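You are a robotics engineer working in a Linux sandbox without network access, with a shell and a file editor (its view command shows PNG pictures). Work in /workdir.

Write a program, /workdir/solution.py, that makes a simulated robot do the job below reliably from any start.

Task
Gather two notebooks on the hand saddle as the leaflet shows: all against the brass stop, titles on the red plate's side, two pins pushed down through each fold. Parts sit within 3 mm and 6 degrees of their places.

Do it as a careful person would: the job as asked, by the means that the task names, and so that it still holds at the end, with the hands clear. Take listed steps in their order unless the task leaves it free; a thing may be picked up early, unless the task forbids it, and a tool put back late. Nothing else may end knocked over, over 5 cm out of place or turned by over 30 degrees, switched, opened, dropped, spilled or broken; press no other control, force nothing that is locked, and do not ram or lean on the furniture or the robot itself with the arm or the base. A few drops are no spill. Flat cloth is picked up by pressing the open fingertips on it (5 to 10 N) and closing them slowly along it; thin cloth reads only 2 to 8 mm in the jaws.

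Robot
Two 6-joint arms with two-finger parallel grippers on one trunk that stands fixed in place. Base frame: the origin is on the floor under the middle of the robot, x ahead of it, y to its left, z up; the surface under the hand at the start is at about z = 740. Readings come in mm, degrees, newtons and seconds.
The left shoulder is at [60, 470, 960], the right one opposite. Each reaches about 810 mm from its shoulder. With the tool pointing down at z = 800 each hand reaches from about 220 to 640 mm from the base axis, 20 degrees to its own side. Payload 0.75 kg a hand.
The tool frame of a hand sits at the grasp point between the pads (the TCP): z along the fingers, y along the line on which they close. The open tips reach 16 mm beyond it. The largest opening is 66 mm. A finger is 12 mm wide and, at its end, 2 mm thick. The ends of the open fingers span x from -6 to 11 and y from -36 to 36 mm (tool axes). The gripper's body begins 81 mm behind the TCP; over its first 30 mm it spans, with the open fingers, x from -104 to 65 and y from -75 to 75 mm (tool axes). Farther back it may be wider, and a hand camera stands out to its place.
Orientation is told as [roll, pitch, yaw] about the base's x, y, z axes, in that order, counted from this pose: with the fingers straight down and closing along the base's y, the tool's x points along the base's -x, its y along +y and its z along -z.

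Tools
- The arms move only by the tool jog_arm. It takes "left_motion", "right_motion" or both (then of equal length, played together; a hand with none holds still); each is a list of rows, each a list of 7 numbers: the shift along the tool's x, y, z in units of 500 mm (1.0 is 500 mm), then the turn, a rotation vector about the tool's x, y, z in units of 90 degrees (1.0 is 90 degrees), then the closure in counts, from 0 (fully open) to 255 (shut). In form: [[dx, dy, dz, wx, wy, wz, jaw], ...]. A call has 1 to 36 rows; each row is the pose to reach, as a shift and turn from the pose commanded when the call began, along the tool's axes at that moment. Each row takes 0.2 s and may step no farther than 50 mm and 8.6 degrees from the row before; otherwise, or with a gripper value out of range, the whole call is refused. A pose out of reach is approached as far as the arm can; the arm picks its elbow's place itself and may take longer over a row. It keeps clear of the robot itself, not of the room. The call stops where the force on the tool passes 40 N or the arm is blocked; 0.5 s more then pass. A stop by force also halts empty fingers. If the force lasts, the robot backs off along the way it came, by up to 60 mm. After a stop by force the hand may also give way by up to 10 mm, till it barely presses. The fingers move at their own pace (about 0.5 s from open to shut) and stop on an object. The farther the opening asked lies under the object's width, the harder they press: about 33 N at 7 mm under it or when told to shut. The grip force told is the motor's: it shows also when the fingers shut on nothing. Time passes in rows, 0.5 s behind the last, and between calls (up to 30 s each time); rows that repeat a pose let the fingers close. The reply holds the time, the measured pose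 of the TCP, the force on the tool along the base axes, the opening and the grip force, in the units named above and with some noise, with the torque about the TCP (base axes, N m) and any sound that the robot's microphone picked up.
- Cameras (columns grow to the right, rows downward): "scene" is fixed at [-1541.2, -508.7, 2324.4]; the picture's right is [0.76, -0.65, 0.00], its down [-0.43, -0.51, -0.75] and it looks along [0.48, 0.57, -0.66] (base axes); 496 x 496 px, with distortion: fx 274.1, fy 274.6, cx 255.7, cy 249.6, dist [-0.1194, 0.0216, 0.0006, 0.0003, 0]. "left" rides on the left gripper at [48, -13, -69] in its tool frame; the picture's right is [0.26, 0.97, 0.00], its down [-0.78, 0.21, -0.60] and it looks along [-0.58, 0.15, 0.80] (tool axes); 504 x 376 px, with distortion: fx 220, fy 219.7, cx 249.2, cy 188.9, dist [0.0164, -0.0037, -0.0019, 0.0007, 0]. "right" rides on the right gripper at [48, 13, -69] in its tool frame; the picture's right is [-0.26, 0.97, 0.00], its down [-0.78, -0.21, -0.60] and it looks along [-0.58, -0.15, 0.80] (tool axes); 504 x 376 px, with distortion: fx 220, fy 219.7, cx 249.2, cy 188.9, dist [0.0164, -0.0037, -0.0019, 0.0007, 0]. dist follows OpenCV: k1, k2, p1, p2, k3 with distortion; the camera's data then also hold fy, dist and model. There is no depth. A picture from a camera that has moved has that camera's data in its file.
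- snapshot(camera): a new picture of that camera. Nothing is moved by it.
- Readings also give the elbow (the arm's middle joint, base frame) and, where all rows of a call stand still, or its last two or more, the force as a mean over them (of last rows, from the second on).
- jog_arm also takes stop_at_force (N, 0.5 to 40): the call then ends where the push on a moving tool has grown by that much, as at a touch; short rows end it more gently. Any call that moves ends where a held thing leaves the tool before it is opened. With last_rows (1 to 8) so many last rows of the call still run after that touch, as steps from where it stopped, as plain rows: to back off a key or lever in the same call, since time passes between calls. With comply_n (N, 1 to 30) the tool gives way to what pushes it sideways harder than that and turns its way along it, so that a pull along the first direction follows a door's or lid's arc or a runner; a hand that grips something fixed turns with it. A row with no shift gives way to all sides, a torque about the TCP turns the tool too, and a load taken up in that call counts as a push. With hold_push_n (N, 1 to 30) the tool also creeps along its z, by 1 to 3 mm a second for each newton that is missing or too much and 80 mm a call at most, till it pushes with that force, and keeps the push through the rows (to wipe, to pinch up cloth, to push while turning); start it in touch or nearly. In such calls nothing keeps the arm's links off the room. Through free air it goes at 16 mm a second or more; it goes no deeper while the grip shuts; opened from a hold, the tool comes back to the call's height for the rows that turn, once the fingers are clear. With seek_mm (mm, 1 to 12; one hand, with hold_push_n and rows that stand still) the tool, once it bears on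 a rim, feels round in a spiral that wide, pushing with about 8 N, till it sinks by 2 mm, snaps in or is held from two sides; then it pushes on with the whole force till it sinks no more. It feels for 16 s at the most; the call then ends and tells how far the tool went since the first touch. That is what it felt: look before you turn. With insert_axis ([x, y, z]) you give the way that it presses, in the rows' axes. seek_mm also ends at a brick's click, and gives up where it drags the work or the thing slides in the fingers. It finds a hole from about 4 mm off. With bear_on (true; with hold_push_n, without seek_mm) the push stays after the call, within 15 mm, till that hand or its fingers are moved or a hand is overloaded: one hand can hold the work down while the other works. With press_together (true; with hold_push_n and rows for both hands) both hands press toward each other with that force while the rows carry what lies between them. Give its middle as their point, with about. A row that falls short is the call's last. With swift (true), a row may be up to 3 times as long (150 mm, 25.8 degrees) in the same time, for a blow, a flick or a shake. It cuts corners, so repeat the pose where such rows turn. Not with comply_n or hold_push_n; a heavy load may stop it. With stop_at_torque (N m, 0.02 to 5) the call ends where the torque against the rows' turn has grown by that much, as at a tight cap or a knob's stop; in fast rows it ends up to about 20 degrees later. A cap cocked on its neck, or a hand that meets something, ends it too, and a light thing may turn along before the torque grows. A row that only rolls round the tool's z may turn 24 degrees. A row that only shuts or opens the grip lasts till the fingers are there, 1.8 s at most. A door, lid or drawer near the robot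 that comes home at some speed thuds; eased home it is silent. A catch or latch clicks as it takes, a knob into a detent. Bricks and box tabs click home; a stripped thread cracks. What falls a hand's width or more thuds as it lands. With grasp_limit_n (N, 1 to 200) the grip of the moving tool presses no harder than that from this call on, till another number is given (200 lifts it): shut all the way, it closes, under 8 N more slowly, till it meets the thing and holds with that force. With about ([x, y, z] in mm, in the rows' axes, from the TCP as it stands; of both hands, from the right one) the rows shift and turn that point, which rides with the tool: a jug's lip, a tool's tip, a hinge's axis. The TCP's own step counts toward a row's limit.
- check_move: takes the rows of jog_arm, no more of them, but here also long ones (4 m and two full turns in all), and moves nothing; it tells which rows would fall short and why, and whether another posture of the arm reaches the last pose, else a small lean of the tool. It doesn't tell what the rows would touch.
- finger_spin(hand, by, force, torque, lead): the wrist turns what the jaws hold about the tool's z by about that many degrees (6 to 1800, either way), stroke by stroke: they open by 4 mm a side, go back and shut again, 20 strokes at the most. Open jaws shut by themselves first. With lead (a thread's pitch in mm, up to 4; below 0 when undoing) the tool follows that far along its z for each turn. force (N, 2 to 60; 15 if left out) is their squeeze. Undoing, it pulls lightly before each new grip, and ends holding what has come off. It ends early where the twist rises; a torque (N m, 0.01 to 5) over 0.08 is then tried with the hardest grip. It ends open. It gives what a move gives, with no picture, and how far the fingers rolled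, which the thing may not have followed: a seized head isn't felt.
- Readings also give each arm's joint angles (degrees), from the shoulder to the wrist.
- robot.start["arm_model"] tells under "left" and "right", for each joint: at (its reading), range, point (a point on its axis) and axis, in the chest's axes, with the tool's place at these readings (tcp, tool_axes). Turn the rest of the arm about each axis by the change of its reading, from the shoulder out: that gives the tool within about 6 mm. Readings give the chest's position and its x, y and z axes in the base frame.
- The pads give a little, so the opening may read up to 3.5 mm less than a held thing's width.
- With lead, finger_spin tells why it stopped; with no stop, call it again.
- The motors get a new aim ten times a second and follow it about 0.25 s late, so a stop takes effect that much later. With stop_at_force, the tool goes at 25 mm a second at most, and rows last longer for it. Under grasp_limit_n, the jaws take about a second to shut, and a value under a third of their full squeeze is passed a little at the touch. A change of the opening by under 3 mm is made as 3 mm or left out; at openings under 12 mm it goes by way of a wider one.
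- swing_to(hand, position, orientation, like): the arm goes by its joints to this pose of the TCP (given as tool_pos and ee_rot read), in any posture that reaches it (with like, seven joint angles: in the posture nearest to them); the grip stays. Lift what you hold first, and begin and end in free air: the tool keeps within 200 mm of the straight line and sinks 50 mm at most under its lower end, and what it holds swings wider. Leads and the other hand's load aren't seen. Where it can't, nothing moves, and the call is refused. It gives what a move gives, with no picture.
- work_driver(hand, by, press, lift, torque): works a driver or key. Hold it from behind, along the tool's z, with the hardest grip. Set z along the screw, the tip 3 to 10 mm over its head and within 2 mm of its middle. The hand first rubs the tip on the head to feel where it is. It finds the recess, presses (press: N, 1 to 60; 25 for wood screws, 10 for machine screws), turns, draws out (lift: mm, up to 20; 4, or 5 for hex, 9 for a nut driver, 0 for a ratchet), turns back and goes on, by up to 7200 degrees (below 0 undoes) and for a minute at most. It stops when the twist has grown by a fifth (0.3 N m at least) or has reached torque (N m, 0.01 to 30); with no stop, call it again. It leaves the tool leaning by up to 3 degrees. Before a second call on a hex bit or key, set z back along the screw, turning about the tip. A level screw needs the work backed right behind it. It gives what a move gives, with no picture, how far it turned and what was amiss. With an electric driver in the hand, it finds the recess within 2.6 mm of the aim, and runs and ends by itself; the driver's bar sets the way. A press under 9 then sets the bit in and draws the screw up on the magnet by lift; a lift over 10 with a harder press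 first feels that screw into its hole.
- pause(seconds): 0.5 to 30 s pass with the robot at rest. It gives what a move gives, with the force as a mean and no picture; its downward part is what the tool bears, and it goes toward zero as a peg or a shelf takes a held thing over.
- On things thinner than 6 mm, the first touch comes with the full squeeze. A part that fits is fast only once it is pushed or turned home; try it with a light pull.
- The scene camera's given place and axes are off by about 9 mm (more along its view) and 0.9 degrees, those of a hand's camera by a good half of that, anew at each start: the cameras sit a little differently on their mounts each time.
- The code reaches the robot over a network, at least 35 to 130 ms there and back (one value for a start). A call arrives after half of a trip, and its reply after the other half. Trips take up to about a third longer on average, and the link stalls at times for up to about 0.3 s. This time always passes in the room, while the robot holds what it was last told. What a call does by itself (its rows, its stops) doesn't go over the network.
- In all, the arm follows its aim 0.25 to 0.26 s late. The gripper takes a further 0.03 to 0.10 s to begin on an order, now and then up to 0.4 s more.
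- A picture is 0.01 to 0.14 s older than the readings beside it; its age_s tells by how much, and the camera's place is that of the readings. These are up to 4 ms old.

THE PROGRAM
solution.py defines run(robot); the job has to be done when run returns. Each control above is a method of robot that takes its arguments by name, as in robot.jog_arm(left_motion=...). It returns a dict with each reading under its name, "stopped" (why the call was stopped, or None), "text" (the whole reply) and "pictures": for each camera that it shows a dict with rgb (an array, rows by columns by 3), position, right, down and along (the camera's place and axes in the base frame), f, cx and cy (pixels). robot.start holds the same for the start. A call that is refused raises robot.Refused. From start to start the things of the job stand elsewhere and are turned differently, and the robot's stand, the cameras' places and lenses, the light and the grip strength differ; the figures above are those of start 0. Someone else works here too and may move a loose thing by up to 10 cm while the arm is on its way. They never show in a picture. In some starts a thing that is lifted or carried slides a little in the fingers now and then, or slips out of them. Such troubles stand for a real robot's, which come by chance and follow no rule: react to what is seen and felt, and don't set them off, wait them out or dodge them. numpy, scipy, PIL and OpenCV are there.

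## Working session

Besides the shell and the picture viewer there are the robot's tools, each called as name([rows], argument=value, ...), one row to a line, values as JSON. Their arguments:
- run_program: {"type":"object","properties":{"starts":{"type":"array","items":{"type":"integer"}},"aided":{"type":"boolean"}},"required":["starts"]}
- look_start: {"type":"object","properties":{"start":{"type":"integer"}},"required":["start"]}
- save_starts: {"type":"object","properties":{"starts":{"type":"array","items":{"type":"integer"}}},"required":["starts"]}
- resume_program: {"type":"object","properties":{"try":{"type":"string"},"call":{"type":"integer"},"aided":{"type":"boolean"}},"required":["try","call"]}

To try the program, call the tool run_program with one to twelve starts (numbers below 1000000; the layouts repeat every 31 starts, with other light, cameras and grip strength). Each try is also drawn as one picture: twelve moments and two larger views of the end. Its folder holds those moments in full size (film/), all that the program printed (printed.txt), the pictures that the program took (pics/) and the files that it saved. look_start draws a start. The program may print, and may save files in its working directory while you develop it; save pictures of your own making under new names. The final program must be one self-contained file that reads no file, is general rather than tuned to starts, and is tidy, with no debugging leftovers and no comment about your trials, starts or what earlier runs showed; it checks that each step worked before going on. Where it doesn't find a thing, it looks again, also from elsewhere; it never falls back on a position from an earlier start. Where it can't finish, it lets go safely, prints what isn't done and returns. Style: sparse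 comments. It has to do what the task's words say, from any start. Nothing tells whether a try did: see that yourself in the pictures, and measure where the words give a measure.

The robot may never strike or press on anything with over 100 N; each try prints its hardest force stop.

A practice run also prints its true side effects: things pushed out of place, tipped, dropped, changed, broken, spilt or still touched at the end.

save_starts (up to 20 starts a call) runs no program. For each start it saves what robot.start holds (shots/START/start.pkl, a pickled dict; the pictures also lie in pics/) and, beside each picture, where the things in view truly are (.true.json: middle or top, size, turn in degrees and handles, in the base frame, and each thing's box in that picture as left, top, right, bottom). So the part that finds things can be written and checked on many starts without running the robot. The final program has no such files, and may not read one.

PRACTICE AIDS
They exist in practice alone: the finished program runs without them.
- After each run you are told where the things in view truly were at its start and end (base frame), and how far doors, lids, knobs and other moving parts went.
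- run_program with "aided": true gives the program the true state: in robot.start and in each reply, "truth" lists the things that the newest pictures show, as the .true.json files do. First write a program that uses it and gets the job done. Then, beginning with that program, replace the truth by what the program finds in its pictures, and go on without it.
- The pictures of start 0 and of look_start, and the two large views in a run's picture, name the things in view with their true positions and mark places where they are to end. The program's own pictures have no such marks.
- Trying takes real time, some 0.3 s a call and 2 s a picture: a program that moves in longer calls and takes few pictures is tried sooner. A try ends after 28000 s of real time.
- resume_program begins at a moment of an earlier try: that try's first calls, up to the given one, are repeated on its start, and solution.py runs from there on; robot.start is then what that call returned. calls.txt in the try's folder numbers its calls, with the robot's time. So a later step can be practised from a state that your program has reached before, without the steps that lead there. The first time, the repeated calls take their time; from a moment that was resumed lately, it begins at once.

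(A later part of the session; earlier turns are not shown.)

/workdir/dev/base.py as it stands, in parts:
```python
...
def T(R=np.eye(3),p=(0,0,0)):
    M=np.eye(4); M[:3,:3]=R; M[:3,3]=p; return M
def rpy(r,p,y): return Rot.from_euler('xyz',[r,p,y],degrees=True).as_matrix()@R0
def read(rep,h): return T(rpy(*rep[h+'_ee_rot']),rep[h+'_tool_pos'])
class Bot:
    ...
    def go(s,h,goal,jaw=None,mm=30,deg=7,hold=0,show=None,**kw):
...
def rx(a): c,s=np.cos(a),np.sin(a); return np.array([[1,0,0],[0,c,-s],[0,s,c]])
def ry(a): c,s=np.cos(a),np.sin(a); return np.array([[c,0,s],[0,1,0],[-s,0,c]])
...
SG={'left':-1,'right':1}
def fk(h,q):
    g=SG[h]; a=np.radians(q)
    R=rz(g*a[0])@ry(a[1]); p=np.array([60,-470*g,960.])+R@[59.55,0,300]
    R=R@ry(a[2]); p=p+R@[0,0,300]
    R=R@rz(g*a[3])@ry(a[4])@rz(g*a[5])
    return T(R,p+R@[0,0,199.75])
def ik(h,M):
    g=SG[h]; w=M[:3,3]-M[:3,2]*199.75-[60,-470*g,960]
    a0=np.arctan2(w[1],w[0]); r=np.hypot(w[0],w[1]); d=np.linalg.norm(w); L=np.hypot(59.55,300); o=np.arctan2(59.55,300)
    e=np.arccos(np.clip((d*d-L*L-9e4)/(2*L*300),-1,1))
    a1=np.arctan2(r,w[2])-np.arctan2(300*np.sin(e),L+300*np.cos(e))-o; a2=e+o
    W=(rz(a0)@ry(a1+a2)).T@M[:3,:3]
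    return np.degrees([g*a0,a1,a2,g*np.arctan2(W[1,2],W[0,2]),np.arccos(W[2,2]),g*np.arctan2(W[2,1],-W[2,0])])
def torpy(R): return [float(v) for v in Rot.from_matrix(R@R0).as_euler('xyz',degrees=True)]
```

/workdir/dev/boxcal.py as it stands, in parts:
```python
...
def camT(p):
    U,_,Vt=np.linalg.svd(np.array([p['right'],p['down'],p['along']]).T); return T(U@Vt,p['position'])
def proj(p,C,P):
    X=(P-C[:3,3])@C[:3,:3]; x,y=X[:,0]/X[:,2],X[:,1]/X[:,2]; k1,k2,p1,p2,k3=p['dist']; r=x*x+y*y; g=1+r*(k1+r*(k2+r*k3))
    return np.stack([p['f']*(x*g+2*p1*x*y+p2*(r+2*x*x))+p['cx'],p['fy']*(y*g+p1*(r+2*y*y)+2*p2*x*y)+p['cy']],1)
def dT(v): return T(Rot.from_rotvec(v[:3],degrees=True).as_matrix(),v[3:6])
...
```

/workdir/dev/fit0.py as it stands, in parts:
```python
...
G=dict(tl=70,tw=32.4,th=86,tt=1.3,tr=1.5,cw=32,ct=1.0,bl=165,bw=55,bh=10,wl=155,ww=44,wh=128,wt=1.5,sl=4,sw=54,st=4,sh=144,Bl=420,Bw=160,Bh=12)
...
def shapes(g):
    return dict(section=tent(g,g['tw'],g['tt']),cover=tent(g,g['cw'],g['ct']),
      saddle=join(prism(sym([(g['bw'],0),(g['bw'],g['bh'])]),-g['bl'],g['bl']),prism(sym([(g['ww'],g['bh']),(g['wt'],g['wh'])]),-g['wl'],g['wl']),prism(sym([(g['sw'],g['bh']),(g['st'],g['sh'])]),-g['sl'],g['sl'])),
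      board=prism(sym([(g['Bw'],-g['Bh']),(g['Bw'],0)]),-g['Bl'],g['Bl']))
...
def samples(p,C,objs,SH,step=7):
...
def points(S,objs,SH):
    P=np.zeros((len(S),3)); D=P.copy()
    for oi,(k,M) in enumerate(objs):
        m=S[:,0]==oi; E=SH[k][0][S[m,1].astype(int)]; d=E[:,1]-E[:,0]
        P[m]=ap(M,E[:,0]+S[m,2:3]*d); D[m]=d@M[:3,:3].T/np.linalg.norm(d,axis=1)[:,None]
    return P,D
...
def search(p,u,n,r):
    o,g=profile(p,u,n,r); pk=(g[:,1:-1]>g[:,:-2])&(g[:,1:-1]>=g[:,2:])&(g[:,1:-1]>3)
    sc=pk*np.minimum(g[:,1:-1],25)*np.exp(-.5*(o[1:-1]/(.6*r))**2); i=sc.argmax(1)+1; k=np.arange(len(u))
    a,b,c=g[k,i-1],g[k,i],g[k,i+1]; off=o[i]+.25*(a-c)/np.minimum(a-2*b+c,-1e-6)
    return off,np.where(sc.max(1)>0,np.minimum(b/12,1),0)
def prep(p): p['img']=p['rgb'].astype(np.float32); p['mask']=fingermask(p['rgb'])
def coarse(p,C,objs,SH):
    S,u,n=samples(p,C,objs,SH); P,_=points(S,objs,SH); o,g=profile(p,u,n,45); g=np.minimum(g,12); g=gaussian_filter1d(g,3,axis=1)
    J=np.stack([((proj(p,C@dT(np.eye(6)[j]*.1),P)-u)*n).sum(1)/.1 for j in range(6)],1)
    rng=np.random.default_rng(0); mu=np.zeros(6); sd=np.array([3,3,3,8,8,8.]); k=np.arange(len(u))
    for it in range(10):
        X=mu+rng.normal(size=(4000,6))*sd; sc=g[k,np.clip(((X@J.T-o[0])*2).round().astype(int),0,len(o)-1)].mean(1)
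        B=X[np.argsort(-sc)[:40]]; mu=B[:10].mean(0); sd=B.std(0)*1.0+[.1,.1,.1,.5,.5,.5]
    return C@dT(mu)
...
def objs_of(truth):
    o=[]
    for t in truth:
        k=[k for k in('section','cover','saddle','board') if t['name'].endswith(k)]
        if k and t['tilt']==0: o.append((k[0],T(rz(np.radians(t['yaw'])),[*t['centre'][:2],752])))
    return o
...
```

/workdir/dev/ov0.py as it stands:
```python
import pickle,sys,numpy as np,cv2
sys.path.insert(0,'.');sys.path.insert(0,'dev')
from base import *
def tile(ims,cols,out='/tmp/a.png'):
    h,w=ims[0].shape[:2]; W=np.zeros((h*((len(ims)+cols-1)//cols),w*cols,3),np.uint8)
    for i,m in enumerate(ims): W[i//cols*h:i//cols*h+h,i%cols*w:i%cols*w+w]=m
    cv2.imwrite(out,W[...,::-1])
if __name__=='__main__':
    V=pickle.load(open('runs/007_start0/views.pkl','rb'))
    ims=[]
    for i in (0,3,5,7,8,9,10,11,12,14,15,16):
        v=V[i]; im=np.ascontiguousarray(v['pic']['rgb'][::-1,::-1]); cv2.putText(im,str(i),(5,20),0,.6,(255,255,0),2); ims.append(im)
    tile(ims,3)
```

View /tmp/a.png

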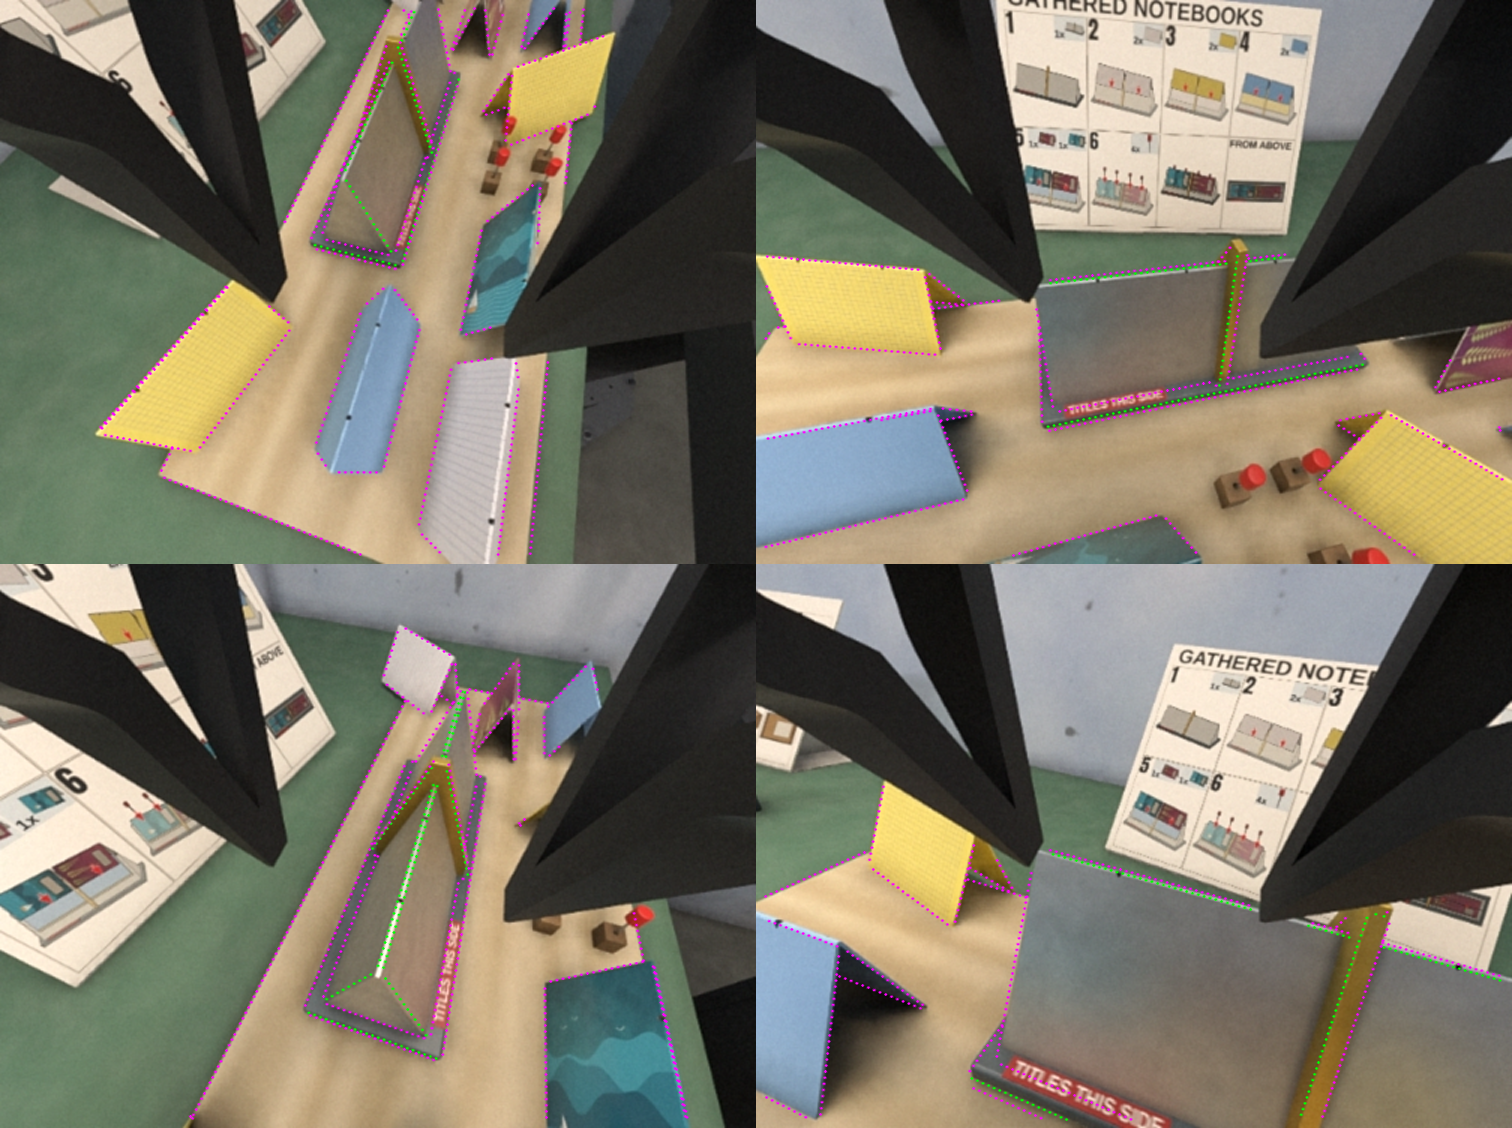

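```bash
cd /workdir; cat > dev/ba0.py <<'E'
from fit0 import *
np.set_printoptions(suppress=True,precision=1,linewidth=180,floatmode='fixed',sign=' ')
def ba(V,objs,G,free,radii,fixg=False):
    o0=[M.copy() for k,M in objs]
    for r in radii:
        SH=shapes(G); data=[]
        for v in V:
            p=v['pic']; S,u,n=samples(p,v['C'],objs,SH); off,w=search(p,u,n,r); data.append((S,u+n*off[:,None],n,w))
        def res(G,objs,dc=np.zeros(6)):
            SH=shapes(G); return np.concatenate([((proj(v['pic'],v['C']@dT(dc),points(S,objs,SH)[0])-t)*n).sum(1) for v,(S,t,n,w) in zip(V,data)])
        def mv(objs,i,d): o=list(objs); o[i]=(o[i][0],o[i][1]@dT(np.array([0,0,d[0],d[1],d[2],0]))); return o
        r0=res(G,objs); w=np.concatenate([d[3] for d in data]); vi=np.concatenate([np.full(len(d[3]),i) for i,d in enumerate(data)])
        J=[(res({**G,k:G[k]+.01},objs)-r0)/.01 for k in free]
        J+=[(res(G,mv(objs,i,np.eye(3)[j]*.01))-r0)/.01 for i in range(len(objs)) for j in range(3)]
        Jc=[(res(G,objs,np.eye(6)[j]*.01)-r0)/.01 for j in range(6)]
        J=np.array(J+[Jc[j]*(vi==i) for i in range(len(V)) for j in range(6)]).T
        nf=len(free); no=3*len(objs); pr=np.r_[np.full(nf,.05),np.full(no,1.),np.full(6*len(V),1e-4)]; x=np.zeros(J.shape[1]); x0=x.copy()
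        for i,(k,M) in enumerate(objs):
            D=np.linalg.inv(M)@o0[i]; x0[nf+3*i:nf+3*i+3]=np.degrees(np.arctan2(D[1,0],D[0,0])),D[0,3],D[1,3]
        for it in range(6):
            W=w/(1+((r0+J@x)/max(r*.2,.4))**2); x=np.linalg.solve(J.T@(J*W[:,None])+np.diag(pr),-J.T@(W*r0)+pr*x0)
        for k,d in zip(free,x): G[k]+=d
        for i in range(len(objs)): objs=mv(objs,i,x[nf+3*i:nf+3*i+3])
        for i,v in enumerate(V): v['C']=v['C']@dT(x[nf+no+6*i:nf+no+6*i+6])
        e=(r0+J@x)[w>0]
    print('median',np.median(abs(e)).round(3),'inl',np.mean(abs(e)<.8).round(2))
    return objs
if __name__=='__main__':
    V,objs=pickle.load(open('/tmp/v0.pkl','rb'))
    free=[k for k in G if k not in('Bl','tr','Bh')]
    objs=ba(V,objs,G,free,(6,6,5,4,4,3,3,2,2,2))
    print({k:round(float(v),2) for k,v in G.items()})
    pickle.dump((V,objs,G),open('/tmp/v1.pkl','wb'))
    for i,v in enumerate(V):
        C0=camT(v['pic']); M=read(v['rep'],v['h']); Mt=v['C']@np.linalg.inv(C0)@M; E=np.linalg.inv(M)@Mt
        print(f"{i:2d}",v['h'][0],np.array(v['rep'][v['h']+'_joint angles'])[[0,1,3,4,5,6]].round().astype(int),'world',Rot.from_matrix(Mt[:3,:3]@M[:3,:3].T).as_rotvec(degrees=True),Mt[:3,3]-M[:3,3],'tool',Rot.from_matrix(E[:3,:3]).as_rotvec(degrees=True),E[:3,3])
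E
time python3 dev/ba0.py
```

```text
median 0.157 inl 0.89
{'tl': 70.24, 'tw': 32.38, 'th': 86.19, 'tt': 0.41, 'tr': 1.5, 'cw': 32.01, 'ct': 0.82, 'bl': 164.32, 'bw': 54.6, 'bh': 12.78, 'wl': 154.77, 'ww': 40.64, 'wh': 122.39, 'wt': 1.29, 'sl': 3.71, 'sw': 52.48, 'st': 7.12, 'sh': 144.08, 'Bl': 420.0, 'Bw': 159.75, 'Bh': 12.0}
 0 l [ 22   3  88   0  90  23] world [-2.2  0.5  2.9] [-3.6  1.3 -1.3] tool [ 2.3  0.5 -2.8] [ 3.5  1.3  1.4]
 1 l [  15   42   32    4  121   17] world [-1.6  0.2  2.1] [-2.7  3.4 -0.3] tool [ 2.1  0.2 -1.6] [ 2.5  3.4  1.1]
 2 l [ 40  14  86  10  93  39] world [-1.2  1.0  3.2] [-5.2  1.0  0.8] tool [ 2.0  1.1 -2.8] [ 5.2  1.0  0.7]
 3 l [ 31  15  80 -13  94 -59] world [-2.5  0.4  3.0] [ 0.3  4.9 -2.8] tool [ 1.2 -2.6 -2.7] [ 4.0  0.4  4.0]
 4 l [  27   12   84    9   80  115] world [-2.2  1.5  3.1] [-0.7 -2.8  0.7] tool [-0.9  2.3 -3.3] [ 2.9  0.7 -0.2]
 5 l [47 20 76 -3 76 18] world [-1.7  2.4  3.1] [ 1.4  2.6 -1.0] tool [ 2.2  1.3 -3.5] [ 0.3  3.0  0.9]
 6 l [47 24 73 -1 64  2] world [-2.2  2.7  3.3] [ 2.4  3.8 -2.0] tool [ 2.2  0.3 -4.3] [ 1.5  4.4  1.7]
 7 l [ 34  44  37   0 100 -56] world [-2.5  1.0  2.6] [ 1.9  5.4 -1.8] tool [ 1.0 -2.5 -2.5] [ 5.3  2.0  1.8]
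 8 l [ 27  34  69  29  67 -72] world [-2.5  1.8  3.5] [ 4.6  4.1  1.3] tool [-0.1 -2.6 -3.9] [ 2.9  4.5 -3.3]
 9 l [ 33  34  72  30  53 -74] world [-2.8  2.2  3.5] [ 6.1  6.2  0.6] tool [-0.3 -2.3 -4.4] [ 5.3  6.1 -3.2]
10 l [ 20  30  79  26  67 -79] world [-2.6  1.4  3.7] [ 4.7  4.4  0.4] tool [-0.3 -2.7 -3.9] [ 3.8  4.7 -2.3]
11 l [ 52  28  79 -27  59  63] world [-2.4  1.3  3.5] [-1.4  5.7 -6.1] tool [ 0.5  1.4 -4.2] [ 4.2  5.5  4.9]
12 l [56 27 88  2 47 -5] world [-1.9  2.0  4.0] [ 1.6  5.9 -2.6] tool [ 1.3 -0.6 -4.6] [ 4.9  4.4  1.1]
13 l [  28    3  100    7   91   27] world [-1.5  0.6  3.4] [-5.0  0.5  0.2] tool [ 2.4  0.6 -2.8] [ 4.9  0.5  1.2]
14 l [  28    3  100    7   91   27] world [-1.5  0.6  3.4] [-5.1  0.3  0.4] tool [ 2.3  0.6 -2.8] [ 5.0  0.3  1.0]
15 l [  28    3  101    7   91   27] world [-1.4  0.6  3.4] [-4.9  0.2  0.4] tool [ 2.3  0.6 -2.8] [ 4.8  0.2  1.0]
16 l [  28    3  101    7   91   27] world [-1.5  0.8  3.4] [-4.4  0.4  0.5] tool [ 2.4  0.8 -2.8] [ 4.4  0.4  0.7]
17 r [ 22   2  89   0  90  22] world [-1.9 -0.2  0.7] [  4.6  -0.8 -13.9] tool [ 2.0 -0.2 -0.6] [-4.7 -0.7 13.9]
18 r [  15   42   32    4  121   18] world [-2.3 -0.0 -0.0] [ -0.0   3.9 -12.6] tool [ 2.2 -0.1  0.6] [-3.4  4.0 12.1]
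19 r [ 40  14  86  10  93  39] world [-2.1 -0.8  1.0] [  1.2  -0.1 -14.4] tool [ 2.3 -0.8 -0.4] [-5.2  0.2 13.5]
20 r [ 31  15  81 -12  93 -59] world [-2.0 -0.3  0.6] [  1.4  -4.0 -11.8] tool [ 0.4  2.0 -0.5] [ 0.7 -1.6 12.4]
21 r [  27   12   84    9   81  115] world [-2.3 -0.1  0.8] [  5.5  -1.6 -14.7] tool [ 0.0 -2.3 -0.7] [-3.9  6.0 14.1]
22 r [47 20 76 -3 75 18] world [-2.2 -0.9  0.7] [  5.4   3.4 -13.9] tool [ 2.2  0.3 -1.1] [-4.2  0.3 14.7]
23 r [49 29 65 -2 67  5] world [-2.5 -2.8  0.2] [ -4.6  10.0 -10.3] tool [ 3.5 -0.2 -1.4] [-0.3 10.4 10.9]
24 r [ 29  36  65  28  68 -68] world [-2.0 -0.3  1.1] [ -2.3   7.7 -15.2] tool [-0.3  2.0 -1.1] [  0.7   2.1  17.0]
25 r [ 36  36  66  28  54 -70] world [-2.0 -1.0  0.9] [ -4.0   7.1 -14.4] tool [ 0.1  1.8 -1.6] [  1.8   6.3  15.2]
26 r [ 23  32  75  25  67 -75] world [-2.0 -0.1  1.4] [ -2.6   5.9 -14.9] tool [-0.5  2.0 -1.2] [  0.8   2.2  16.1]
27 r [ 54  31  72 -27  62  64] world [-2.0 -1.5  0.7] [ 10.8   3.4 -10.9] tool [ 1.4 -1.5 -1.6] [-4.2  3.6 14.7]
28 r [56 27 88  2 47 -5] world [-3.1 -1.8  1.5] [ 1.5  3.4 -6.5] tool [ 2.5  1.8 -2.4] [-1.6  0.4  7.3]
29 r [  28    4  100    7   91   27] world [-1.8 -0.3  1.1] [  1.1  -2.1 -13.9] tool [ 2.1 -0.3 -0.6] [-4.9 -2.0 13.1]
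30 r [  28    3  100    7   91   27] world [-1.9 -0.3  1.1] [  1.0  -1.7 -13.7] tool [ 2.2 -0.3 -0.6] [-4.8 -1.6 12.9]
31 r [  28    3  100    7   91   27] world [-2.0 -0.2  1.1] [  1.4  -1.2 -13.8] tool [ 2.3 -0.2 -0.5] [-5.2 -1.1 12.8]
32 r [  28    3  100    7   91   27] world [-2.0 -0.4  1.1] [  0.9  -1.2 -14.0] tool [ 2.3 -0.4 -0.5] [-4.8 -1.0 13.2]
real	0m11.726s
user	0m13.003s
sys	0m0.375s
```

```bash
cd /workdir; cat > dev/ba1.py <<'E'
from ba0 import *
from scipy.optimize import least_squares
V0,objs0,G=pickle.load(open('/tmp/v1.pkl','rb')); SH=shapes(G)
def frames(h,q):
    g=SG[h]; a=np.radians(q); F=[]
    R=np.eye(3); p=np.array([60,-470*g,960.])
    for j,(ax,off) in enumerate((([0,0,g],0),([0,1,0],0),([0,1,0],[59.55,0,300]),([0,0,g],0),([0,1,0],[0,0,300]),([0,0,g],0))):
        p=p+R@(np.zeros(3)+off); F.append((p,R@ax)); R=R@Rot.from_rotvec(np.array(ax)*a[j]).as_matrix()
    return F,T(R,p+R@[0,0,199.75])
def torque(h,q):
    F,M=frames(h,q); ms=[(1,.8,(F[1][0]+F[2][0])/2),(2,.75,F[2][0]*.45+F[4][0]*.55),(5,.75,M[:3,3]-M[:3,2]*120-M[:3,0]*8)]
    return np.array([sum(m*9.81e-3*np.cross(c-p,[0,0,-1])@a for l,m,c in ms if l>=j) for j,(p,a) in enumerate(F)])
def model(h,v,x):
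    M=read(v['rep'],h); q=ik(h,M); C0=camT(v['pic']); X=np.linalg.inv(M)@C0
    S=T(p=[60,-470*SG[h],960])
    return S@dT(x[18:24])@np.linalg.inv(S)@fk(h,q+x[:6]+x[6:12]*torque(h,q)+x[24:30]*(q-[35,25,75,0,80,0])/57)@dT(x[12:18])@X
def calib(V,h,sd):
    vs=[v for v in V if v['h']==h]
    def e(x):
        o=[]
        for v in vs:
            D=np.linalg.inv(model(h,v,x))@v['C']; o.append(np.r_[Rot.from_matrix(D[:3,:3]).as_rotvec(degrees=True)*4,D[:3,3]])
        return np.array(o)
    r=least_squares(lambda y:np.r_[e(y*sd).ravel(),y*.5],np.zeros(30),loss='cauchy',f_scale=1); return r.x*sd,e(r.x*sd)
if __name__=='__main__':
    V1=pickle.load(open('runs/007_start1/views.pkl','rb')); objs=objs_of(json.load(open('shots/1/pics/000_left.true.json'))['things'])
    for VV,oo in((V0,objs0),(V1,objs)):
        for v in VV:
            p=v['pic']; prep(p); v['C'],v['q'],n=icp(p,coarse(p,camT(p),oo,SH),oo,SH)
        oo=ba(VV,oo,G,[],(4,3,2))
        print([round(v['q'],2) for v in VV])
        for h in('left','right'):
            for name,sd in(('offsets',[2]*6+[0]*6+[.5]*3+[4]*3+[0]*12),('+sag',[2]*6+[1]*6+[.5]*3+[4]*3+[0]*12),('+base',[2]*6+[1]*6+[.5]*3+[4]*3+[1]*3+[3]*3+[0]*6),('+gain',[2]*6+[1]*6+[.5]*3+[4]*3+[0]*6+[1]*6)):
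                x,e=calib(VV,h,np.array(sd)); print(h,name,'med',np.median(np.linalg.norm(e[:,:3],axis=1)/4).round(2),np.median(np.linalg.norm(e[:,3:],axis=1)).round(2),x[np.array(sd)>0])
            print(np.linalg.norm(e[:,3:],axis=1))
    pickle.dump(((V0,objs0),(V1,oo)),open('/tmp/v2.pkl','wb'))
E
time python3 dev/ba1.py
```

```text
median 0.143 inl 0.91
[np.float64(0.89), np.float64(0.98), np.float64(0.93), np.float64(0.94), np.float64(0.89), np.float64(0.87), np.float64(0.89), np.float64(0.89), np.float64(0.93), np.float64(0.85), np.float64(0.86), np.float64(0.84), np.float64(0.82), np.float64(1.0), np.float64(0.96), np.float64(0.93), np.float64(0.9), np.float64(0.91), np.float64(0.95), np.float64(0.92), np.float64(0.9), np.float64(0.99), np.float64(0.93), np.float64(0.92), np.float64(0.9), np.float64(0.85), np.float64(0.85), np.float64(0.89), np.float64(0.88), np.float64(0.97), np.float64(0.95), np.float64(0.9), np.float64(0.9)]
left offsets med 0.11 0.97 [-1.1 -0.3  0.4  2.5 -0.3  1.7 -0.2 -0.4 -0.1  3.1  1.9  1.6]
left +sag med 0.13 1.02 [-1.1 -0.6  1.0  2.5 -0.3  1.7  0.0  0.0 -0.2 -0.2 -0.0 -0.0 -0.2 -0.4 -0.1  3.0  1.7  1.6]
left +base med 0.1 0.56 [-0.6 -0.0  0.4  2.5 -0.3  2.0  0.0  0.0 -0.1 -0.1 -0.2 -0.0 -0.2 -0.3 -0.1  3.4  1.3  2.9 -0.2 -0.3  0.2  1.0  3.6  0.7]
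left +gain med 0.11 0.83 [-1.2 -0.7  0.8  2.5 -0.2  1.7  0.0  0.1 -0.1  0.0 -0.4 -0.0 -0.2 -0.4 -0.1  3.0  1.7  2.1  0.3 -0.1 -0.0  0.2 -0.2 -0.0]
[ 1.1  0.8  0.8  1.0  1.5  0.7  3.3  0.9  0.8  0.8  0.8  0.8  0.8  0.8  0.5  0.4  1.5]
right offsets med 0.17 1.37 [ 0.5  0.9 -0.9 -2.0  0.8 -0.0 -0.0 -0.1 -0.0 -1.5  2.4 12.5]
right +sag med 0.21 1.23 [ 0.5  1.0  0.4 -2.1  0.8 -0.0 -0.0 -0.0 -0.4 -0.3  0.6 -0.0 -0.0 -0.0 -0.0 -1.3  2.3 12.5]
right +base med 0.13 0.85 [ 0.5  0.8  0.2 -1.8  0.5  0.1  0.0 -0.0 -0.0  0.5  0.2  0.0 -0.0 -0.1  0.0 -1.4  2.8 14.0  0.1 -0.5  0.1  4.5  0.2  2.2]
right +gain med 0.22 1.07 [ 0.5 -1.8  0.9 -2.1  0.7 -0.0 -0.0  0.4 -0.6 -0.3  1.4 -0.0 -0.1 -0.0 -0.0 -1.5  2.6 11.7 -0.2 -1.9  0.5 -0.1  0.4 -0.0]
[ 1.2  3.6  0.9  0.7  1.1  1.0  2.3  1.5  1.3  1.5  1.0  1.0  1.2  0.6  0.4  0.5]
median 0.172 inl 0.88
[np.float64(0.81), np.float64(0.93), np.float64(0.9), np.float64(0.85), np.float64(0.89), np.float64(0.83), np.float64(0.84), np.float64(0.84), np.float64(0.79), np.float64(0.72), np.float64(0.72), np.float64(0.76), np.float64(0.9), np.float64(0.94), np.float64(0.92), np.float64(0.91), np.float64(0.82), np.float64(0.92), np.float64(0.77), np.float64(0.89), np.float64(0.79), np.float64(0.72), np.float64(0.83), np.float64(0.87), np.float64(0.92), np.float64(0.79), np.float64(0.72), np.float64(0.79), np.float64(0.88), np.float64(0.82), np.float64(0.61), np.float64(0.75)]
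left offsets med 0.25 1.74 [ 0.5  0.9 -1.3 -1.9  1.6  3.0 -0.1  0.0 -0.1 11.0 -3.9 -5.7]
left +sag med 0.26 1.48 [ 0.6  1.2 -0.5 -2.0  1.4  3.1 -0.0 -0.0 -0.2 -0.6  0.1 -0.0 -0.1  0.1 -0.1 11.3 -3.5 -6.6]
left +base med 0.11 0.75 [ 0.4  0.2  0.7 -1.7  0.7  2.8 -0.0  0.0 -0.1 -0.1 -0.2 -0.0 -0.1 -0.1 -0.1 10.8 -4.3 -5.2  0.2 -0.1 -0.1  4.0 -2.5  4.3]
left +gain med 0.22 1.1 [ 0.5 -1.6  1.4 -2.1  1.1  3.1  0.0  0.4 -0.8 -0.5  0.9 -0.0  0.1  0.1 -0.1 11.1 -4.2 -8.1 -0.7 -1.8  0.4  0.0  0.5 -0.2]
[ 0.8  3.3  1.5  0.8  0.9  5.1  2.4  1.6  1.0  1.2  0.4  0.6  1.6  1.2  0.6  0.6]
right offsets med 0.25 1.96 [ 1.2  0.3 -0.4 -3.2  0.2  2.3 -0.5  0.1  0.1  7.2  3.9 -9.6]
right +sag med 0.25 1.88 [ 1.2  0.5 -0.3 -3.2  0.3  2.3 -0.0 -0.0 -0.0  0.7 -0.4  0.0 -0.6  0.1  0.1  7.2  3.8 -9.8]
right +base med 0.22 1.53 [ 0.5 -1.1  0.4 -2.9 -0.0  1.6  0.0  0.0  0.0  0.1  0.3  0.1 -0.6 -0.1  0.1  6.1  4.1 -8.9 -0.7  0.6  0.1  0.5  3.9  2.6]
right +gain med 0.25 1.57 [  1.2  -1.5   1.0  -3.3   0.2   2.2   0.0   0.3  -0.4   0.3   0.8   0.1  -0.7   0.0   0.1   7.1   4.3 -10.7  -0.6  -1.3   0.4  -0.1   0.6  -0.1]
[  1.8   1.7   2.1   0.2   2.4   1.4   3.3   1.2   0.7   3.1   7.2   1.2   0.3   0.6  11.0   0.8]
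real	1m25.430s
user	1m34.937s
sys	0m0.510s
```

```bash
cd /workdir; cat > dev/e5.py <<'E'
def pose(p,yaw,a=0,b=0): return T(rpy(0,0,yaw)@rx(np.radians(b))@ry(np.radians(-a)),p)
def run(robot):
    b=Bot(robot); out=[]
    def sw(h,M):
        try: r=robot.swing_to(hand=h,position=[float(v) for v in M[:3,3]],orientation=torpy(M[:3,:3]),like=[float(v) for v in np.insert(ik(h,M),2,0)])
        except robot.Refused as e: print('refused',h,M[:3,3],e); return False
        b.cmd[h]=M; b.last=r; return True
    def shot(h):
        s=robot.snapshot(camera=h)
        out.append(dict(h=h,rep={k:v for k,v in b.last.items() if k not in('truth','text')},pic=s['pictures'][h],cmd=b.cmd[h].copy()))
    sw('right',pose((330,-400,1080),0))
    for h,g in (('left',1),('right',-1)):
        for M in (pose((330,300*g,1090),15*g,-10),pose((480,330*g,1080),15*g,-15),pose((400,330*g,1080),-70*g,-10),pose((370,90*g,1050),-10*g,0)):
            if sw(h,M): shot(h)
        sw(h,pose((330,400*g,1080),0))
        if robot.start['left_tool_pos'][0]<330:
          for j in (120,200,0):
            b.go(h,b.cmd[h],jaw=j,hold=3); shot(h)
    pickle.dump(out,open('views.pkl','wb'))
E
cat dev/base.py dev/e5.py > solution.py
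```

```text
(no output)
```

run_program(starts=[3,4,5,12,13,14,18,26])

```text
start 3: the program ran to its end; ended at 21 s after 19 calls; force stops 0; side effects: none; picture: runs/009_start3/film.png
truly, at the start (base frame, mm): gathering saddle middle [505.0, -41.0, 824.0], turned -92.0 degrees; white folded section middle [343.0, 345.0, 795.0], turned -83.0 degrees; white folded section middle [609.0, -333.0, 788.0], turned 114.0 degrees; yellow folded section middle [357.0, -183.0, 795.0], turned -20.0 degrees; yellow folded section middle [615.0, 313.0, 788.0], turned -77.0 degrees; blue folded section middle [470.0, 301.0, 795.0], turned 59.0 degrees; blue folded section middle [331.0, -356.0, 795.0], turned -92.0 degrees; teal folded cover middle [371.0, 89.0, 795.0], turned 69.0 degrees; purple folded cover middle [437.0, -329.0, 795.0], turned -92.0 degrees; red register pin middle [320.0, -12.0, 782.0], turned -92.0 degrees; red register pin middle [318.0, -62.0, 782.0], turned -92.0 degrees; red register pin middle [375.0, -14.0, 782.0], turned -92.0 degrees; red register pin middle [373.0, -64.0, 782.0], turned -92.0 degrees; gathering board middle [445.0, -40.0, 757.0], turned -92.0 degrees
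truly, at the end (base frame, mm): gathering saddle middle [505.0, -41.0, 824.0], turned -92.0 degrees; white folded section middle [343.0, 345.0, 795.0], turned -83.0 degrees; white folded section middle [609.0, -333.0, 788.0], turned 114.0 degrees; yellow folded section middle [357.0, -183.0, 795.0], turned -20.0 degrees; yellow folded section middle [615.0, 313.0, 788.0], turned -77.0 degrees; blue folded section middle [470.0, 301.0, 795.0], turned 59.0 degrees; blue folded section middle [331.0, -356.0, 795.0], turned -92.0 degrees; teal folded cover middle [371.0, 89.0, 795.0], turned 69.0 degrees; purple folded cover middle [437.0, -329.0, 795.0], turned -92.0 degrees; red register pin middle [320.0, -12.0, 782.0], turned -92.0 degrees; red register pin middle [318.0, -62.0, 782.0], turned -92.0 degrees; red register pin middle [375.0, -14.0, 782.0], turned -92.0 degrees; red register pin middle [373.0, -64.0, 782.0], turned -92.0 degrees
truly, parts that move: brown mailer right inner wall turns from 90 (shut) to 0 (open) degrees: -0 at the start, -0 to -0 on the way, -0 at the end

start 4: the program ran to its end; ended at 19 s after 19 calls; force stops 0; side effects: none; picture: runs/009_start4/film.png
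truly, at the start (base frame, mm): gathering saddle middle [497.0, -80.0, 824.0], turned -85.0 degrees; white folded section middle [342.0, 315.0, 795.0], turned -90.0 degrees; white folded section middle [615.0, -347.0, 794.0], turned 178.0 degrees; yellow folded section middle [325.0, -162.0, 795.0], turned -135.0 degrees; yellow folded section middle [595.0, 343.0, 795.0], turned 49.0 degrees; blue folded section middle [448.0, 335.0, 795.0], turned 113.0 degrees; blue folded section middle [340.0, -325.0, 795.0], turned -90.0 degrees; teal folded cover middle [370.0, 141.0, 795.0], turned -90.0 degrees; purple folded cover middle [461.0, -340.0, 795.0], turned -74.0 degrees; red register pin middle [320.0, 19.0, 782.0], turned -90.0 degrees; red register pin middle [320.0, -31.0, 782.0], turned -90.0 degrees; red register pin middle [375.0, 19.0, 782.0], turned -90.0 degrees; red register pin middle [375.0, -31.0, 782.0], turned -90.0 degrees; gathering board middle [446.0, -5.0, 757.0], turned -90.0 degrees
truly, at the end (base frame, mm): gathering saddle middle [497.0, -80.0, 824.0], turned -85.0 degrees; white folded section middle [342.0, 315.0, 795.0], turned -90.0 degrees; white folded section middle [615.0, -347.0, 794.0], turned 178.0 degrees; yellow folded section middle [325.0, -162.0, 795.0], turned -135.0 degrees; yellow folded section middle [595.0, 343.0, 795.0], turned 49.0 degrees; blue folded section middle [448.0, 335.0, 795.0], turned 113.0 degrees; blue folded section middle [340.0, -325.0, 795.0], turned -90.0 degrees; teal folded cover middle [370.0, 141.0, 795.0], turned -90.0 degrees; purple folded cover middle [461.0, -340.0, 795.0], turned -74.0 degrees; red register pin middle [320.0, 19.0, 782.0], turned -90.0 degrees; red register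 pin middle [320.0, -31.0, 782.0], turned -90.0 degrees; red register pin middle [375.0, 19.0, 782.0], turned -90.0 degrees; red register pin middle [375.0, -31.0, 782.0], turned -90.0 degrees

start 5: the program ran to its end; ended at 30 s after 31 calls; force stops 0; side effects: none; picture: runs/009_start5/film.png
truly, at the start (base frame, mm): gathering saddle middle [578.0, 67.0, 824.0], turned 118.0 degrees; white folded section middle [374.0, 365.0, 795.0], turned -88.0 degrees; white folded section middle [623.0, -238.0, 795.0], turned -92.0 degrees; yellow folded section middle [383.0, -79.0, 795.0], turned 85.0 degrees; yellow folded section middle [646.0, 410.0, 788.0], turned -82.0 degrees; blue folded section middle [504.0, 438.0, 795.0], turned 101.0 degrees; blue folded section middle [361.0, -316.0, 795.0], turned -70.0 degrees; teal folded cover middle [333.0, 169.0, 788.0], turned -97.0 degrees; purple folded cover middle [513.0, -349.0, 795.0], turned -60.0 degrees; red register pin middle [361.0, 68.0, 782.0], turned -88.0 degrees; red register pin middle [363.0, 18.0, 782.0], turned -88.0 degrees; red register pin middle [416.0, 70.0, 782.0], turned -88.0 degrees; red register pin middle [418.0, 20.0, 782.0], turned -88.0 degrees; gathering board middle [488.0, 48.0, 757.0], turned -88.0 degrees
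truly, at the end (base frame, mm): gathering saddle middle [578.0, 67.0, 824.0], turned 118.0 degrees; white folded section middle [374.0, 365.0, 795.0], turned -88.0 degrees; white folded section middle [623.0, -238.0, 795.0], turned -92.0 degrees; yellow folded section middle [383.0, -79.0, 795.0], turned 85.0 degrees; yellow folded section middle [646.0, 410.0, 788.0], turned -82.0 degrees; blue folded section middle [504.0, 438.0, 795.0], turned 101.0 degrees; blue folded section middle [361.0, -316.0, 795.0], turned -70.0 degrees; teal folded cover middle [333.0, 169.0, 788.0], turned -97.0 degrees; purple folded cover middle [513.0, -349.0, 795.0], turned -60.0 degrees; red register pin middle [361.0, 68.0, 782.0], turned -88.0 degrees; red register pin middle [416.0, 70.0, 782.0], turned -88.0 degrees; red register pin middle [418.0, 20.0, 782.0], turned -88.0 degrees

start 12: the program ran to its end; ended at 18 s after 19 calls; force stops 0; side effects: none; picture: runs/009_start12/film.png
truly, at the start (base frame, mm): gathering saddle middle [511.0, 60.0, 824.0], turned -89.0 degrees; white folded section middle [328.0, 403.0, 795.0], turned 135.0 degrees; white folded section middle [576.0, -210.0, 795.0], turned 18.0 degrees; yellow folded section middle [351.0, -68.0, 795.0], turned -153.0 degrees; yellow folded section middle [579.0, 435.0, 795.0], turned 178.0 degrees; blue folded section middle [556.0, 322.0, 795.0], turned -17.0 degrees; blue folded section middle [336.0, -331.0, 795.0], turned -79.0 degrees; teal folded cover middle [331.0, 249.0, 795.0], turned -155.0 degrees; purple folded cover middle [455.0, -231.0, 795.0], turned -89.0 degrees; red register pin middle [324.0, 81.0, 782.0], turned -89.0 degrees; red register pin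 middle [325.0, 31.0, 782.0], turned -89.0 degrees; red register pin middle [379.0, 82.0, 782.0], turned -89.0 degrees; red register pin middle [380.0, 32.0, 782.0], turned -89.0 degrees; gathering board middle [451.0, 59.0, 757.0], turned -89.0 degrees
truly, at the end (base frame, mm): gathering saddle middle [511.0, 60.0, 824.0], turned -89.0 degrees; white folded section middle [328.0, 403.0, 795.0], turned 135.0 degrees; white folded section middle [576.0, -210.0, 795.0], turned 18.0 degrees; yellow folded section middle [351.0, -68.0, 795.0], turned -153.0 degrees; yellow folded section middle [579.0, 435.0, 795.0], turned 178.0 degrees; blue folded section middle [556.0, 322.0, 795.0], turned -17.0 degrees; blue folded section middle [336.0, -331.0, 795.0], turned -79.0 degrees; teal folded cover middle [331.0, 249.0, 795.0], turned -155.0 degrees; purple folded cover middle [455.0, -231.0, 795.0], turned -89.0 degrees; red register pin middle [324.0, 81.0, 782.0], turned -89.0 degrees; red register pin middle [325.0, 31.0, 782.0], turned -89.0 degrees; red register pin middle [379.0, 82.0, 782.0], turned -89.0 degrees; red register pin middle [380.0, 32.0, 782.0], turned -89.0 degrees; address label middle [519.0, 705.0, 816.0], turned -90.0 degrees

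start 13: the program ran to its end; ended at 18 s after 19 calls; force stops 0; side effects: none; picture: runs/009_start13/film.png
truly, at the start (base frame, mm): gathering saddle middle [490.0, 19.0, 824.0], turned 100.0 degrees; white folded section middle [291.0, 376.0, 788.0], turned -94.0 degrees; white folded section middle [581.0, -369.0, 795.0], turned -178.0 degrees; yellow folded section middle [336.0, -141.0, 795.0], turned -90.0 degrees; yellow folded section middle [566.0, 256.0, 795.0], turned 174.0 degrees; blue folded section middle [514.0, 385.0, 795.0], turned -10.0 degrees; blue folded section middle [418.0, -373.0, 795.0], turned -2.0 degrees; teal folded cover middle [312.0, 208.0, 795.0], turned 91.0 degrees; purple folded cover middle [483.0, -240.0, 795.0], turned 89.0 degrees; red register pin middle [316.0, 33.0, 782.0], turned -90.0 degrees; red register pin middle [316.0, -17.0, 782.0], turned -90.0 degrees; red register pin middle [371.0, 33.0, 782.0], turned -90.0 degrees; red register pin middle [371.0, -17.0, 782.0], turned -90.0 degrees; gathering board middle [442.0, 9.0, 757.0], turned -90.0 degrees
truly, at the end (base frame, mm): gathering saddle middle [490.0, 19.0, 824.0], turned 100.0 degrees; white folded section middle [291.0, 376.0, 788.0], turned -94.0 degrees; white folded section middle [581.0, -369.0, 795.0], turned -178.0 degrees; yellow folded section middle [336.0, -141.0, 795.0], turned -90.0 degrees; yellow folded section middle [566.0, 256.0, 795.0], turned 174.0 degrees; blue folded section middle [514.0, 385.0, 795.0], turned -10.0 degrees; blue folded section middle [418.0, -373.0, 795.0], turned -2.0 degrees; teal folded cover middle [312.0, 208.0, 795.0], turned 91.0 degrees; purple folded cover middle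 [483.0, -240.0, 795.0], turned 89.0 degrees; red register pin middle [316.0, 33.0, 782.0], turned -90.0 degrees; red register pin middle [316.0, -17.0, 782.0], turned -90.0 degrees; red register pin middle [371.0, 33.0, 782.0], turned -90.0 degrees; red register pin middle [371.0, -17.0, 782.0], turned -90.0 degrees; address label middle [519.0, 655.0, 816.0], turned -90.0 degrees

start 14: the program ran to its end; ended at 30 s after 31 calls; force stops 0; side effects: none; picture: runs/009_start14/film.png
truly, at the start (base frame, mm): gathering saddle middle [646.0, 137.0, 824.0], turned -96.0 degrees; white folded section middle [456.0, 427.0, 795.0], turned -91.0 degrees; white folded section middle [674.0, -274.0, 795.0], turned -49.0 degrees; yellow folded section middle [451.0, -43.0, 795.0], turned -91.0 degrees; yellow folded section middle [679.0, 430.0, 795.0], turned -95.0 degrees; blue folded section middle [561.0, 396.0, 795.0], turned -91.0 degrees; blue folded section middle [431.0, -268.0, 795.0], turned 121.0 degrees; teal folded cover middle [450.0, 235.0, 795.0], turned -71.0 degrees; purple folded cover middle [555.0, -184.0, 795.0], turned -91.0 degrees; red register pin middle [432.0, 131.0, 782.0], turned -91.0 degrees; red register pin middle [432.0, 81.0, 782.0], turned -91.0 degrees; red register pin middle [487.0, 130.0, 782.0], turned -91.0 degrees; gathering board middle [558.0, 106.0, 757.0], turned -91.0 degrees
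truly, at the end (base frame, mm): gathering saddle middle [646.0, 137.0, 824.0], turned -96.0 degrees; white folded section middle [456.0, 427.0, 795.0], turned -91.0 degrees; white folded section middle [674.0, -274.0, 795.0], turned -49.0 degrees; yellow folded section middle [451.0, -43.0, 795.0], turned -91.0 degrees; yellow folded section middle [679.0, 430.0, 795.0], turned -95.0 degrees; blue folded section middle [561.0, 396.0, 795.0], turned -91.0 degrees; blue folded section middle [431.0, -268.0, 795.0], turned 121.0 degrees; teal folded cover middle [450.0, 235.0, 795.0], turned -71.0 degrees; purple folded cover middle [555.0, -184.0, 795.0], turned -91.0 degrees; red register pin middle [432.0, 131.0, 782.0], turned -91.0 degrees; red register pin middle [432.0, 81.0, 782.0], turned -91.0 degrees; red register pin middle [487.0, 130.0, 782.0], turned -91.0 degrees; red register pin middle [487.0, 80.0, 782.0], turned -91.0 degrees

start 18: the program ran to its end; ended at 30 s after 31 calls; force stops 0; side effects: none; picture: runs/009_start18/film.png
truly, at the start (base frame, mm): gathering saddle middle [568.0, 19.0, 824.0], turned 118.0 degrees; white folded section middle [386.0, 357.0, 795.0], turned -91.0 degrees; white folded section middle [634.0, -251.0, 788.0], turned 79.0 degrees; yellow folded section middle [378.0, -113.0, 795.0], turned -91.0 degrees; yellow folded section middle [625.0, 304.0, 795.0], turned 58.0 degrees; blue folded section middle [490.0, 325.0, 795.0], turned -91.0 degrees; blue folded section middle [375.0, -283.0, 795.0], turned -91.0 degrees; teal folded cover middle [369.0, 191.0, 795.0], turned -100.0 degrees; purple folded cover middle [476.0, -367.0, 795.0], turned 87.0 degrees; red register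 pin middle [360.0, 61.0, 782.0], turned -91.0 degrees; red register pin middle [359.0, 11.0, 782.0], turned -91.0 degrees; red register pin middle [415.0, 60.0, 782.0], turned -91.0 degrees; red register pin middle [414.0, 10.0, 782.0], turned -91.0 degrees; gathering board middle [486.0, 35.0, 757.0], turned -91.0 degrees
truly, at the end (base frame, mm): gathering saddle middle [568.0, 19.0, 824.0], turned 118.0 degrees; white folded section middle [386.0, 357.0, 795.0], turned -91.0 degrees; white folded section middle [634.0, -251.0, 788.0], turned 79.0 degrees; yellow folded section middle [378.0, -113.0, 795.0], turned -91.0 degrees; yellow folded section middle [625.0, 304.0, 795.0], turned 58.0 degrees; blue folded section middle [490.0, 325.0, 795.0], turned -91.0 degrees; blue folded section middle [375.0, -283.0, 795.0], turned -91.0 degrees; teal folded cover middle [369.0, 191.0, 795.0], turned -100.0 degrees; purple folded cover middle [476.0, -367.0, 795.0], turned 87.0 degrees; address label middle [569.0, 655.0, 816.0], turned -90.0 degrees

start 26: the program ran to its end; ended at 19 s after 19 calls; force stops 0; side effects: none; picture: runs/009_start26/film.png
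truly, at the start (base frame, mm): gathering saddle middle [547.0, -29.0, 824.0], turned 80.0 degrees; white folded section middle [382.0, 378.0, 795.0], turned 125.0 degrees; white folded section middle [616.0, -322.0, 795.0], turned -168.0 degrees; yellow folded section middle [352.0, -119.0, 795.0], turned 111.0 degrees; yellow folded section middle [628.0, 288.0, 795.0], turned 1.0 degrees; blue folded section middle [548.0, 400.0, 795.0], turned 160.0 degrees; blue folded section middle [381.0, -312.0, 795.0], turned -91.0 degrees; teal folded cover middle [388.0, 158.0, 795.0], turned -91.0 degrees; purple folded cover middle [487.0, -284.0, 795.0], turned -91.0 degrees; red register pin middle [365.0, 32.0, 782.0], turned -91.0 degrees; red register pin middle [364.0, -18.0, 782.0], turned -91.0 degrees; red register pin middle [420.0, 31.0, 782.0], turned -91.0 degrees; red register pin middle [419.0, -19.0, 782.0], turned -91.0 degrees; gathering board middle [491.0, 6.0, 757.0], turned -91.0 degrees
truly, at the end (base frame, mm): gathering saddle middle [547.0, -29.0, 824.0], turned 80.0 degrees; white folded section middle [382.0, 378.0, 795.0], turned 125.0 degrees; white folded section middle [616.0, -322.0, 795.0], turned -168.0 degrees; yellow folded section middle [352.0, -119.0, 795.0], turned 111.0 degrees; yellow folded section middle [628.0, 288.0, 795.0], turned 1.0 degrees; blue folded section middle [548.0, 400.0, 795.0], turned 160.0 degrees; blue folded section middle [381.0, -312.0, 795.0], turned -91.0 degrees; teal folded cover middle [388.0, 158.0, 795.0], turned -91.0 degrees; purple folded cover middle [487.0, -284.0, 795.0], turned -91.0 degrees; red register pin middle [365.0, 32.0, 782.0], turned -91.0 degrees; red register pin middle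 [364.0, -18.0, 782.0], turned -91.0 degrees; red register pin middle [420.0, 31.0, 782.0], turned -91.0 degrees; red register pin middle [419.0, -19.0, 782.0], turned -91.0 degrees; address label middle [569.0, 655.0, 816.0], turned -90.0 degrees
```

```bash
cd /workdir; cat > dev/fing.py <<'E'
from fit0 import *
import glob
from scipy.optimize import least_squares
np.set_printoptions(suppress=True,precision=2,linewidth=180,floatmode='fixed',sign=' ')
sets=[]
for f in sorted(glob.glob('runs/00[79]*/views.pkl')):
    V=pickle.load(open(f,'rb'))
    for h in('left','right'):
        vs=[v for v in V if v['h']==h]; v0=vs[0]; X=np.linalg.inv(read(v0['rep'],h))@camT(v0['pic'])
        ims=[(66.,np.max([v['pic']['rgb'] for v in vs if v['rep'][h+'_opening']>65],0))]+[(v['rep'][h+'_opening'],v['pic']['rgb']) for v in vs if 5<v['rep'][h+'_opening']<65]
        sets.append((f[5:16],h,v0['pic'],X,ims))
if __name__=='__main__':
    print(sets[0][3],sets[1][3])
    o=[]
    for n,h,p,X,ims in sets[:12]:
        im=ims[0][1].copy()
        P=np.array([(x,s*y,16) for s in(1,-1) for x,y in((-6,33),(6,33),(6,35))],float)
        for u in proj(p,X,P): cv2.circle(im,tuple(u.round().astype(int)),1,(255,0,0),-1)
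        o.append(np.ascontiguousarray(im[::-1,::-1][60:290,80:430]))
    tile(o,4)
E
python3 dev/fing.py
```

```text
[[  0.26  -0.78  -0.58  48.57]
 [  0.97   0.21   0.15 -13.52]
 [  0.00  -0.60   0.80 -68.90]
 [  0.00   0.00   0.00   1.00]] [[ -0.25  -0.78  -0.58  48.52]
 [  0.97  -0.20  -0.15  12.11]
 [  0.00  -0.60   0.80 -70.46]
 [  0.00   0.00   0.00   1.00]]
```

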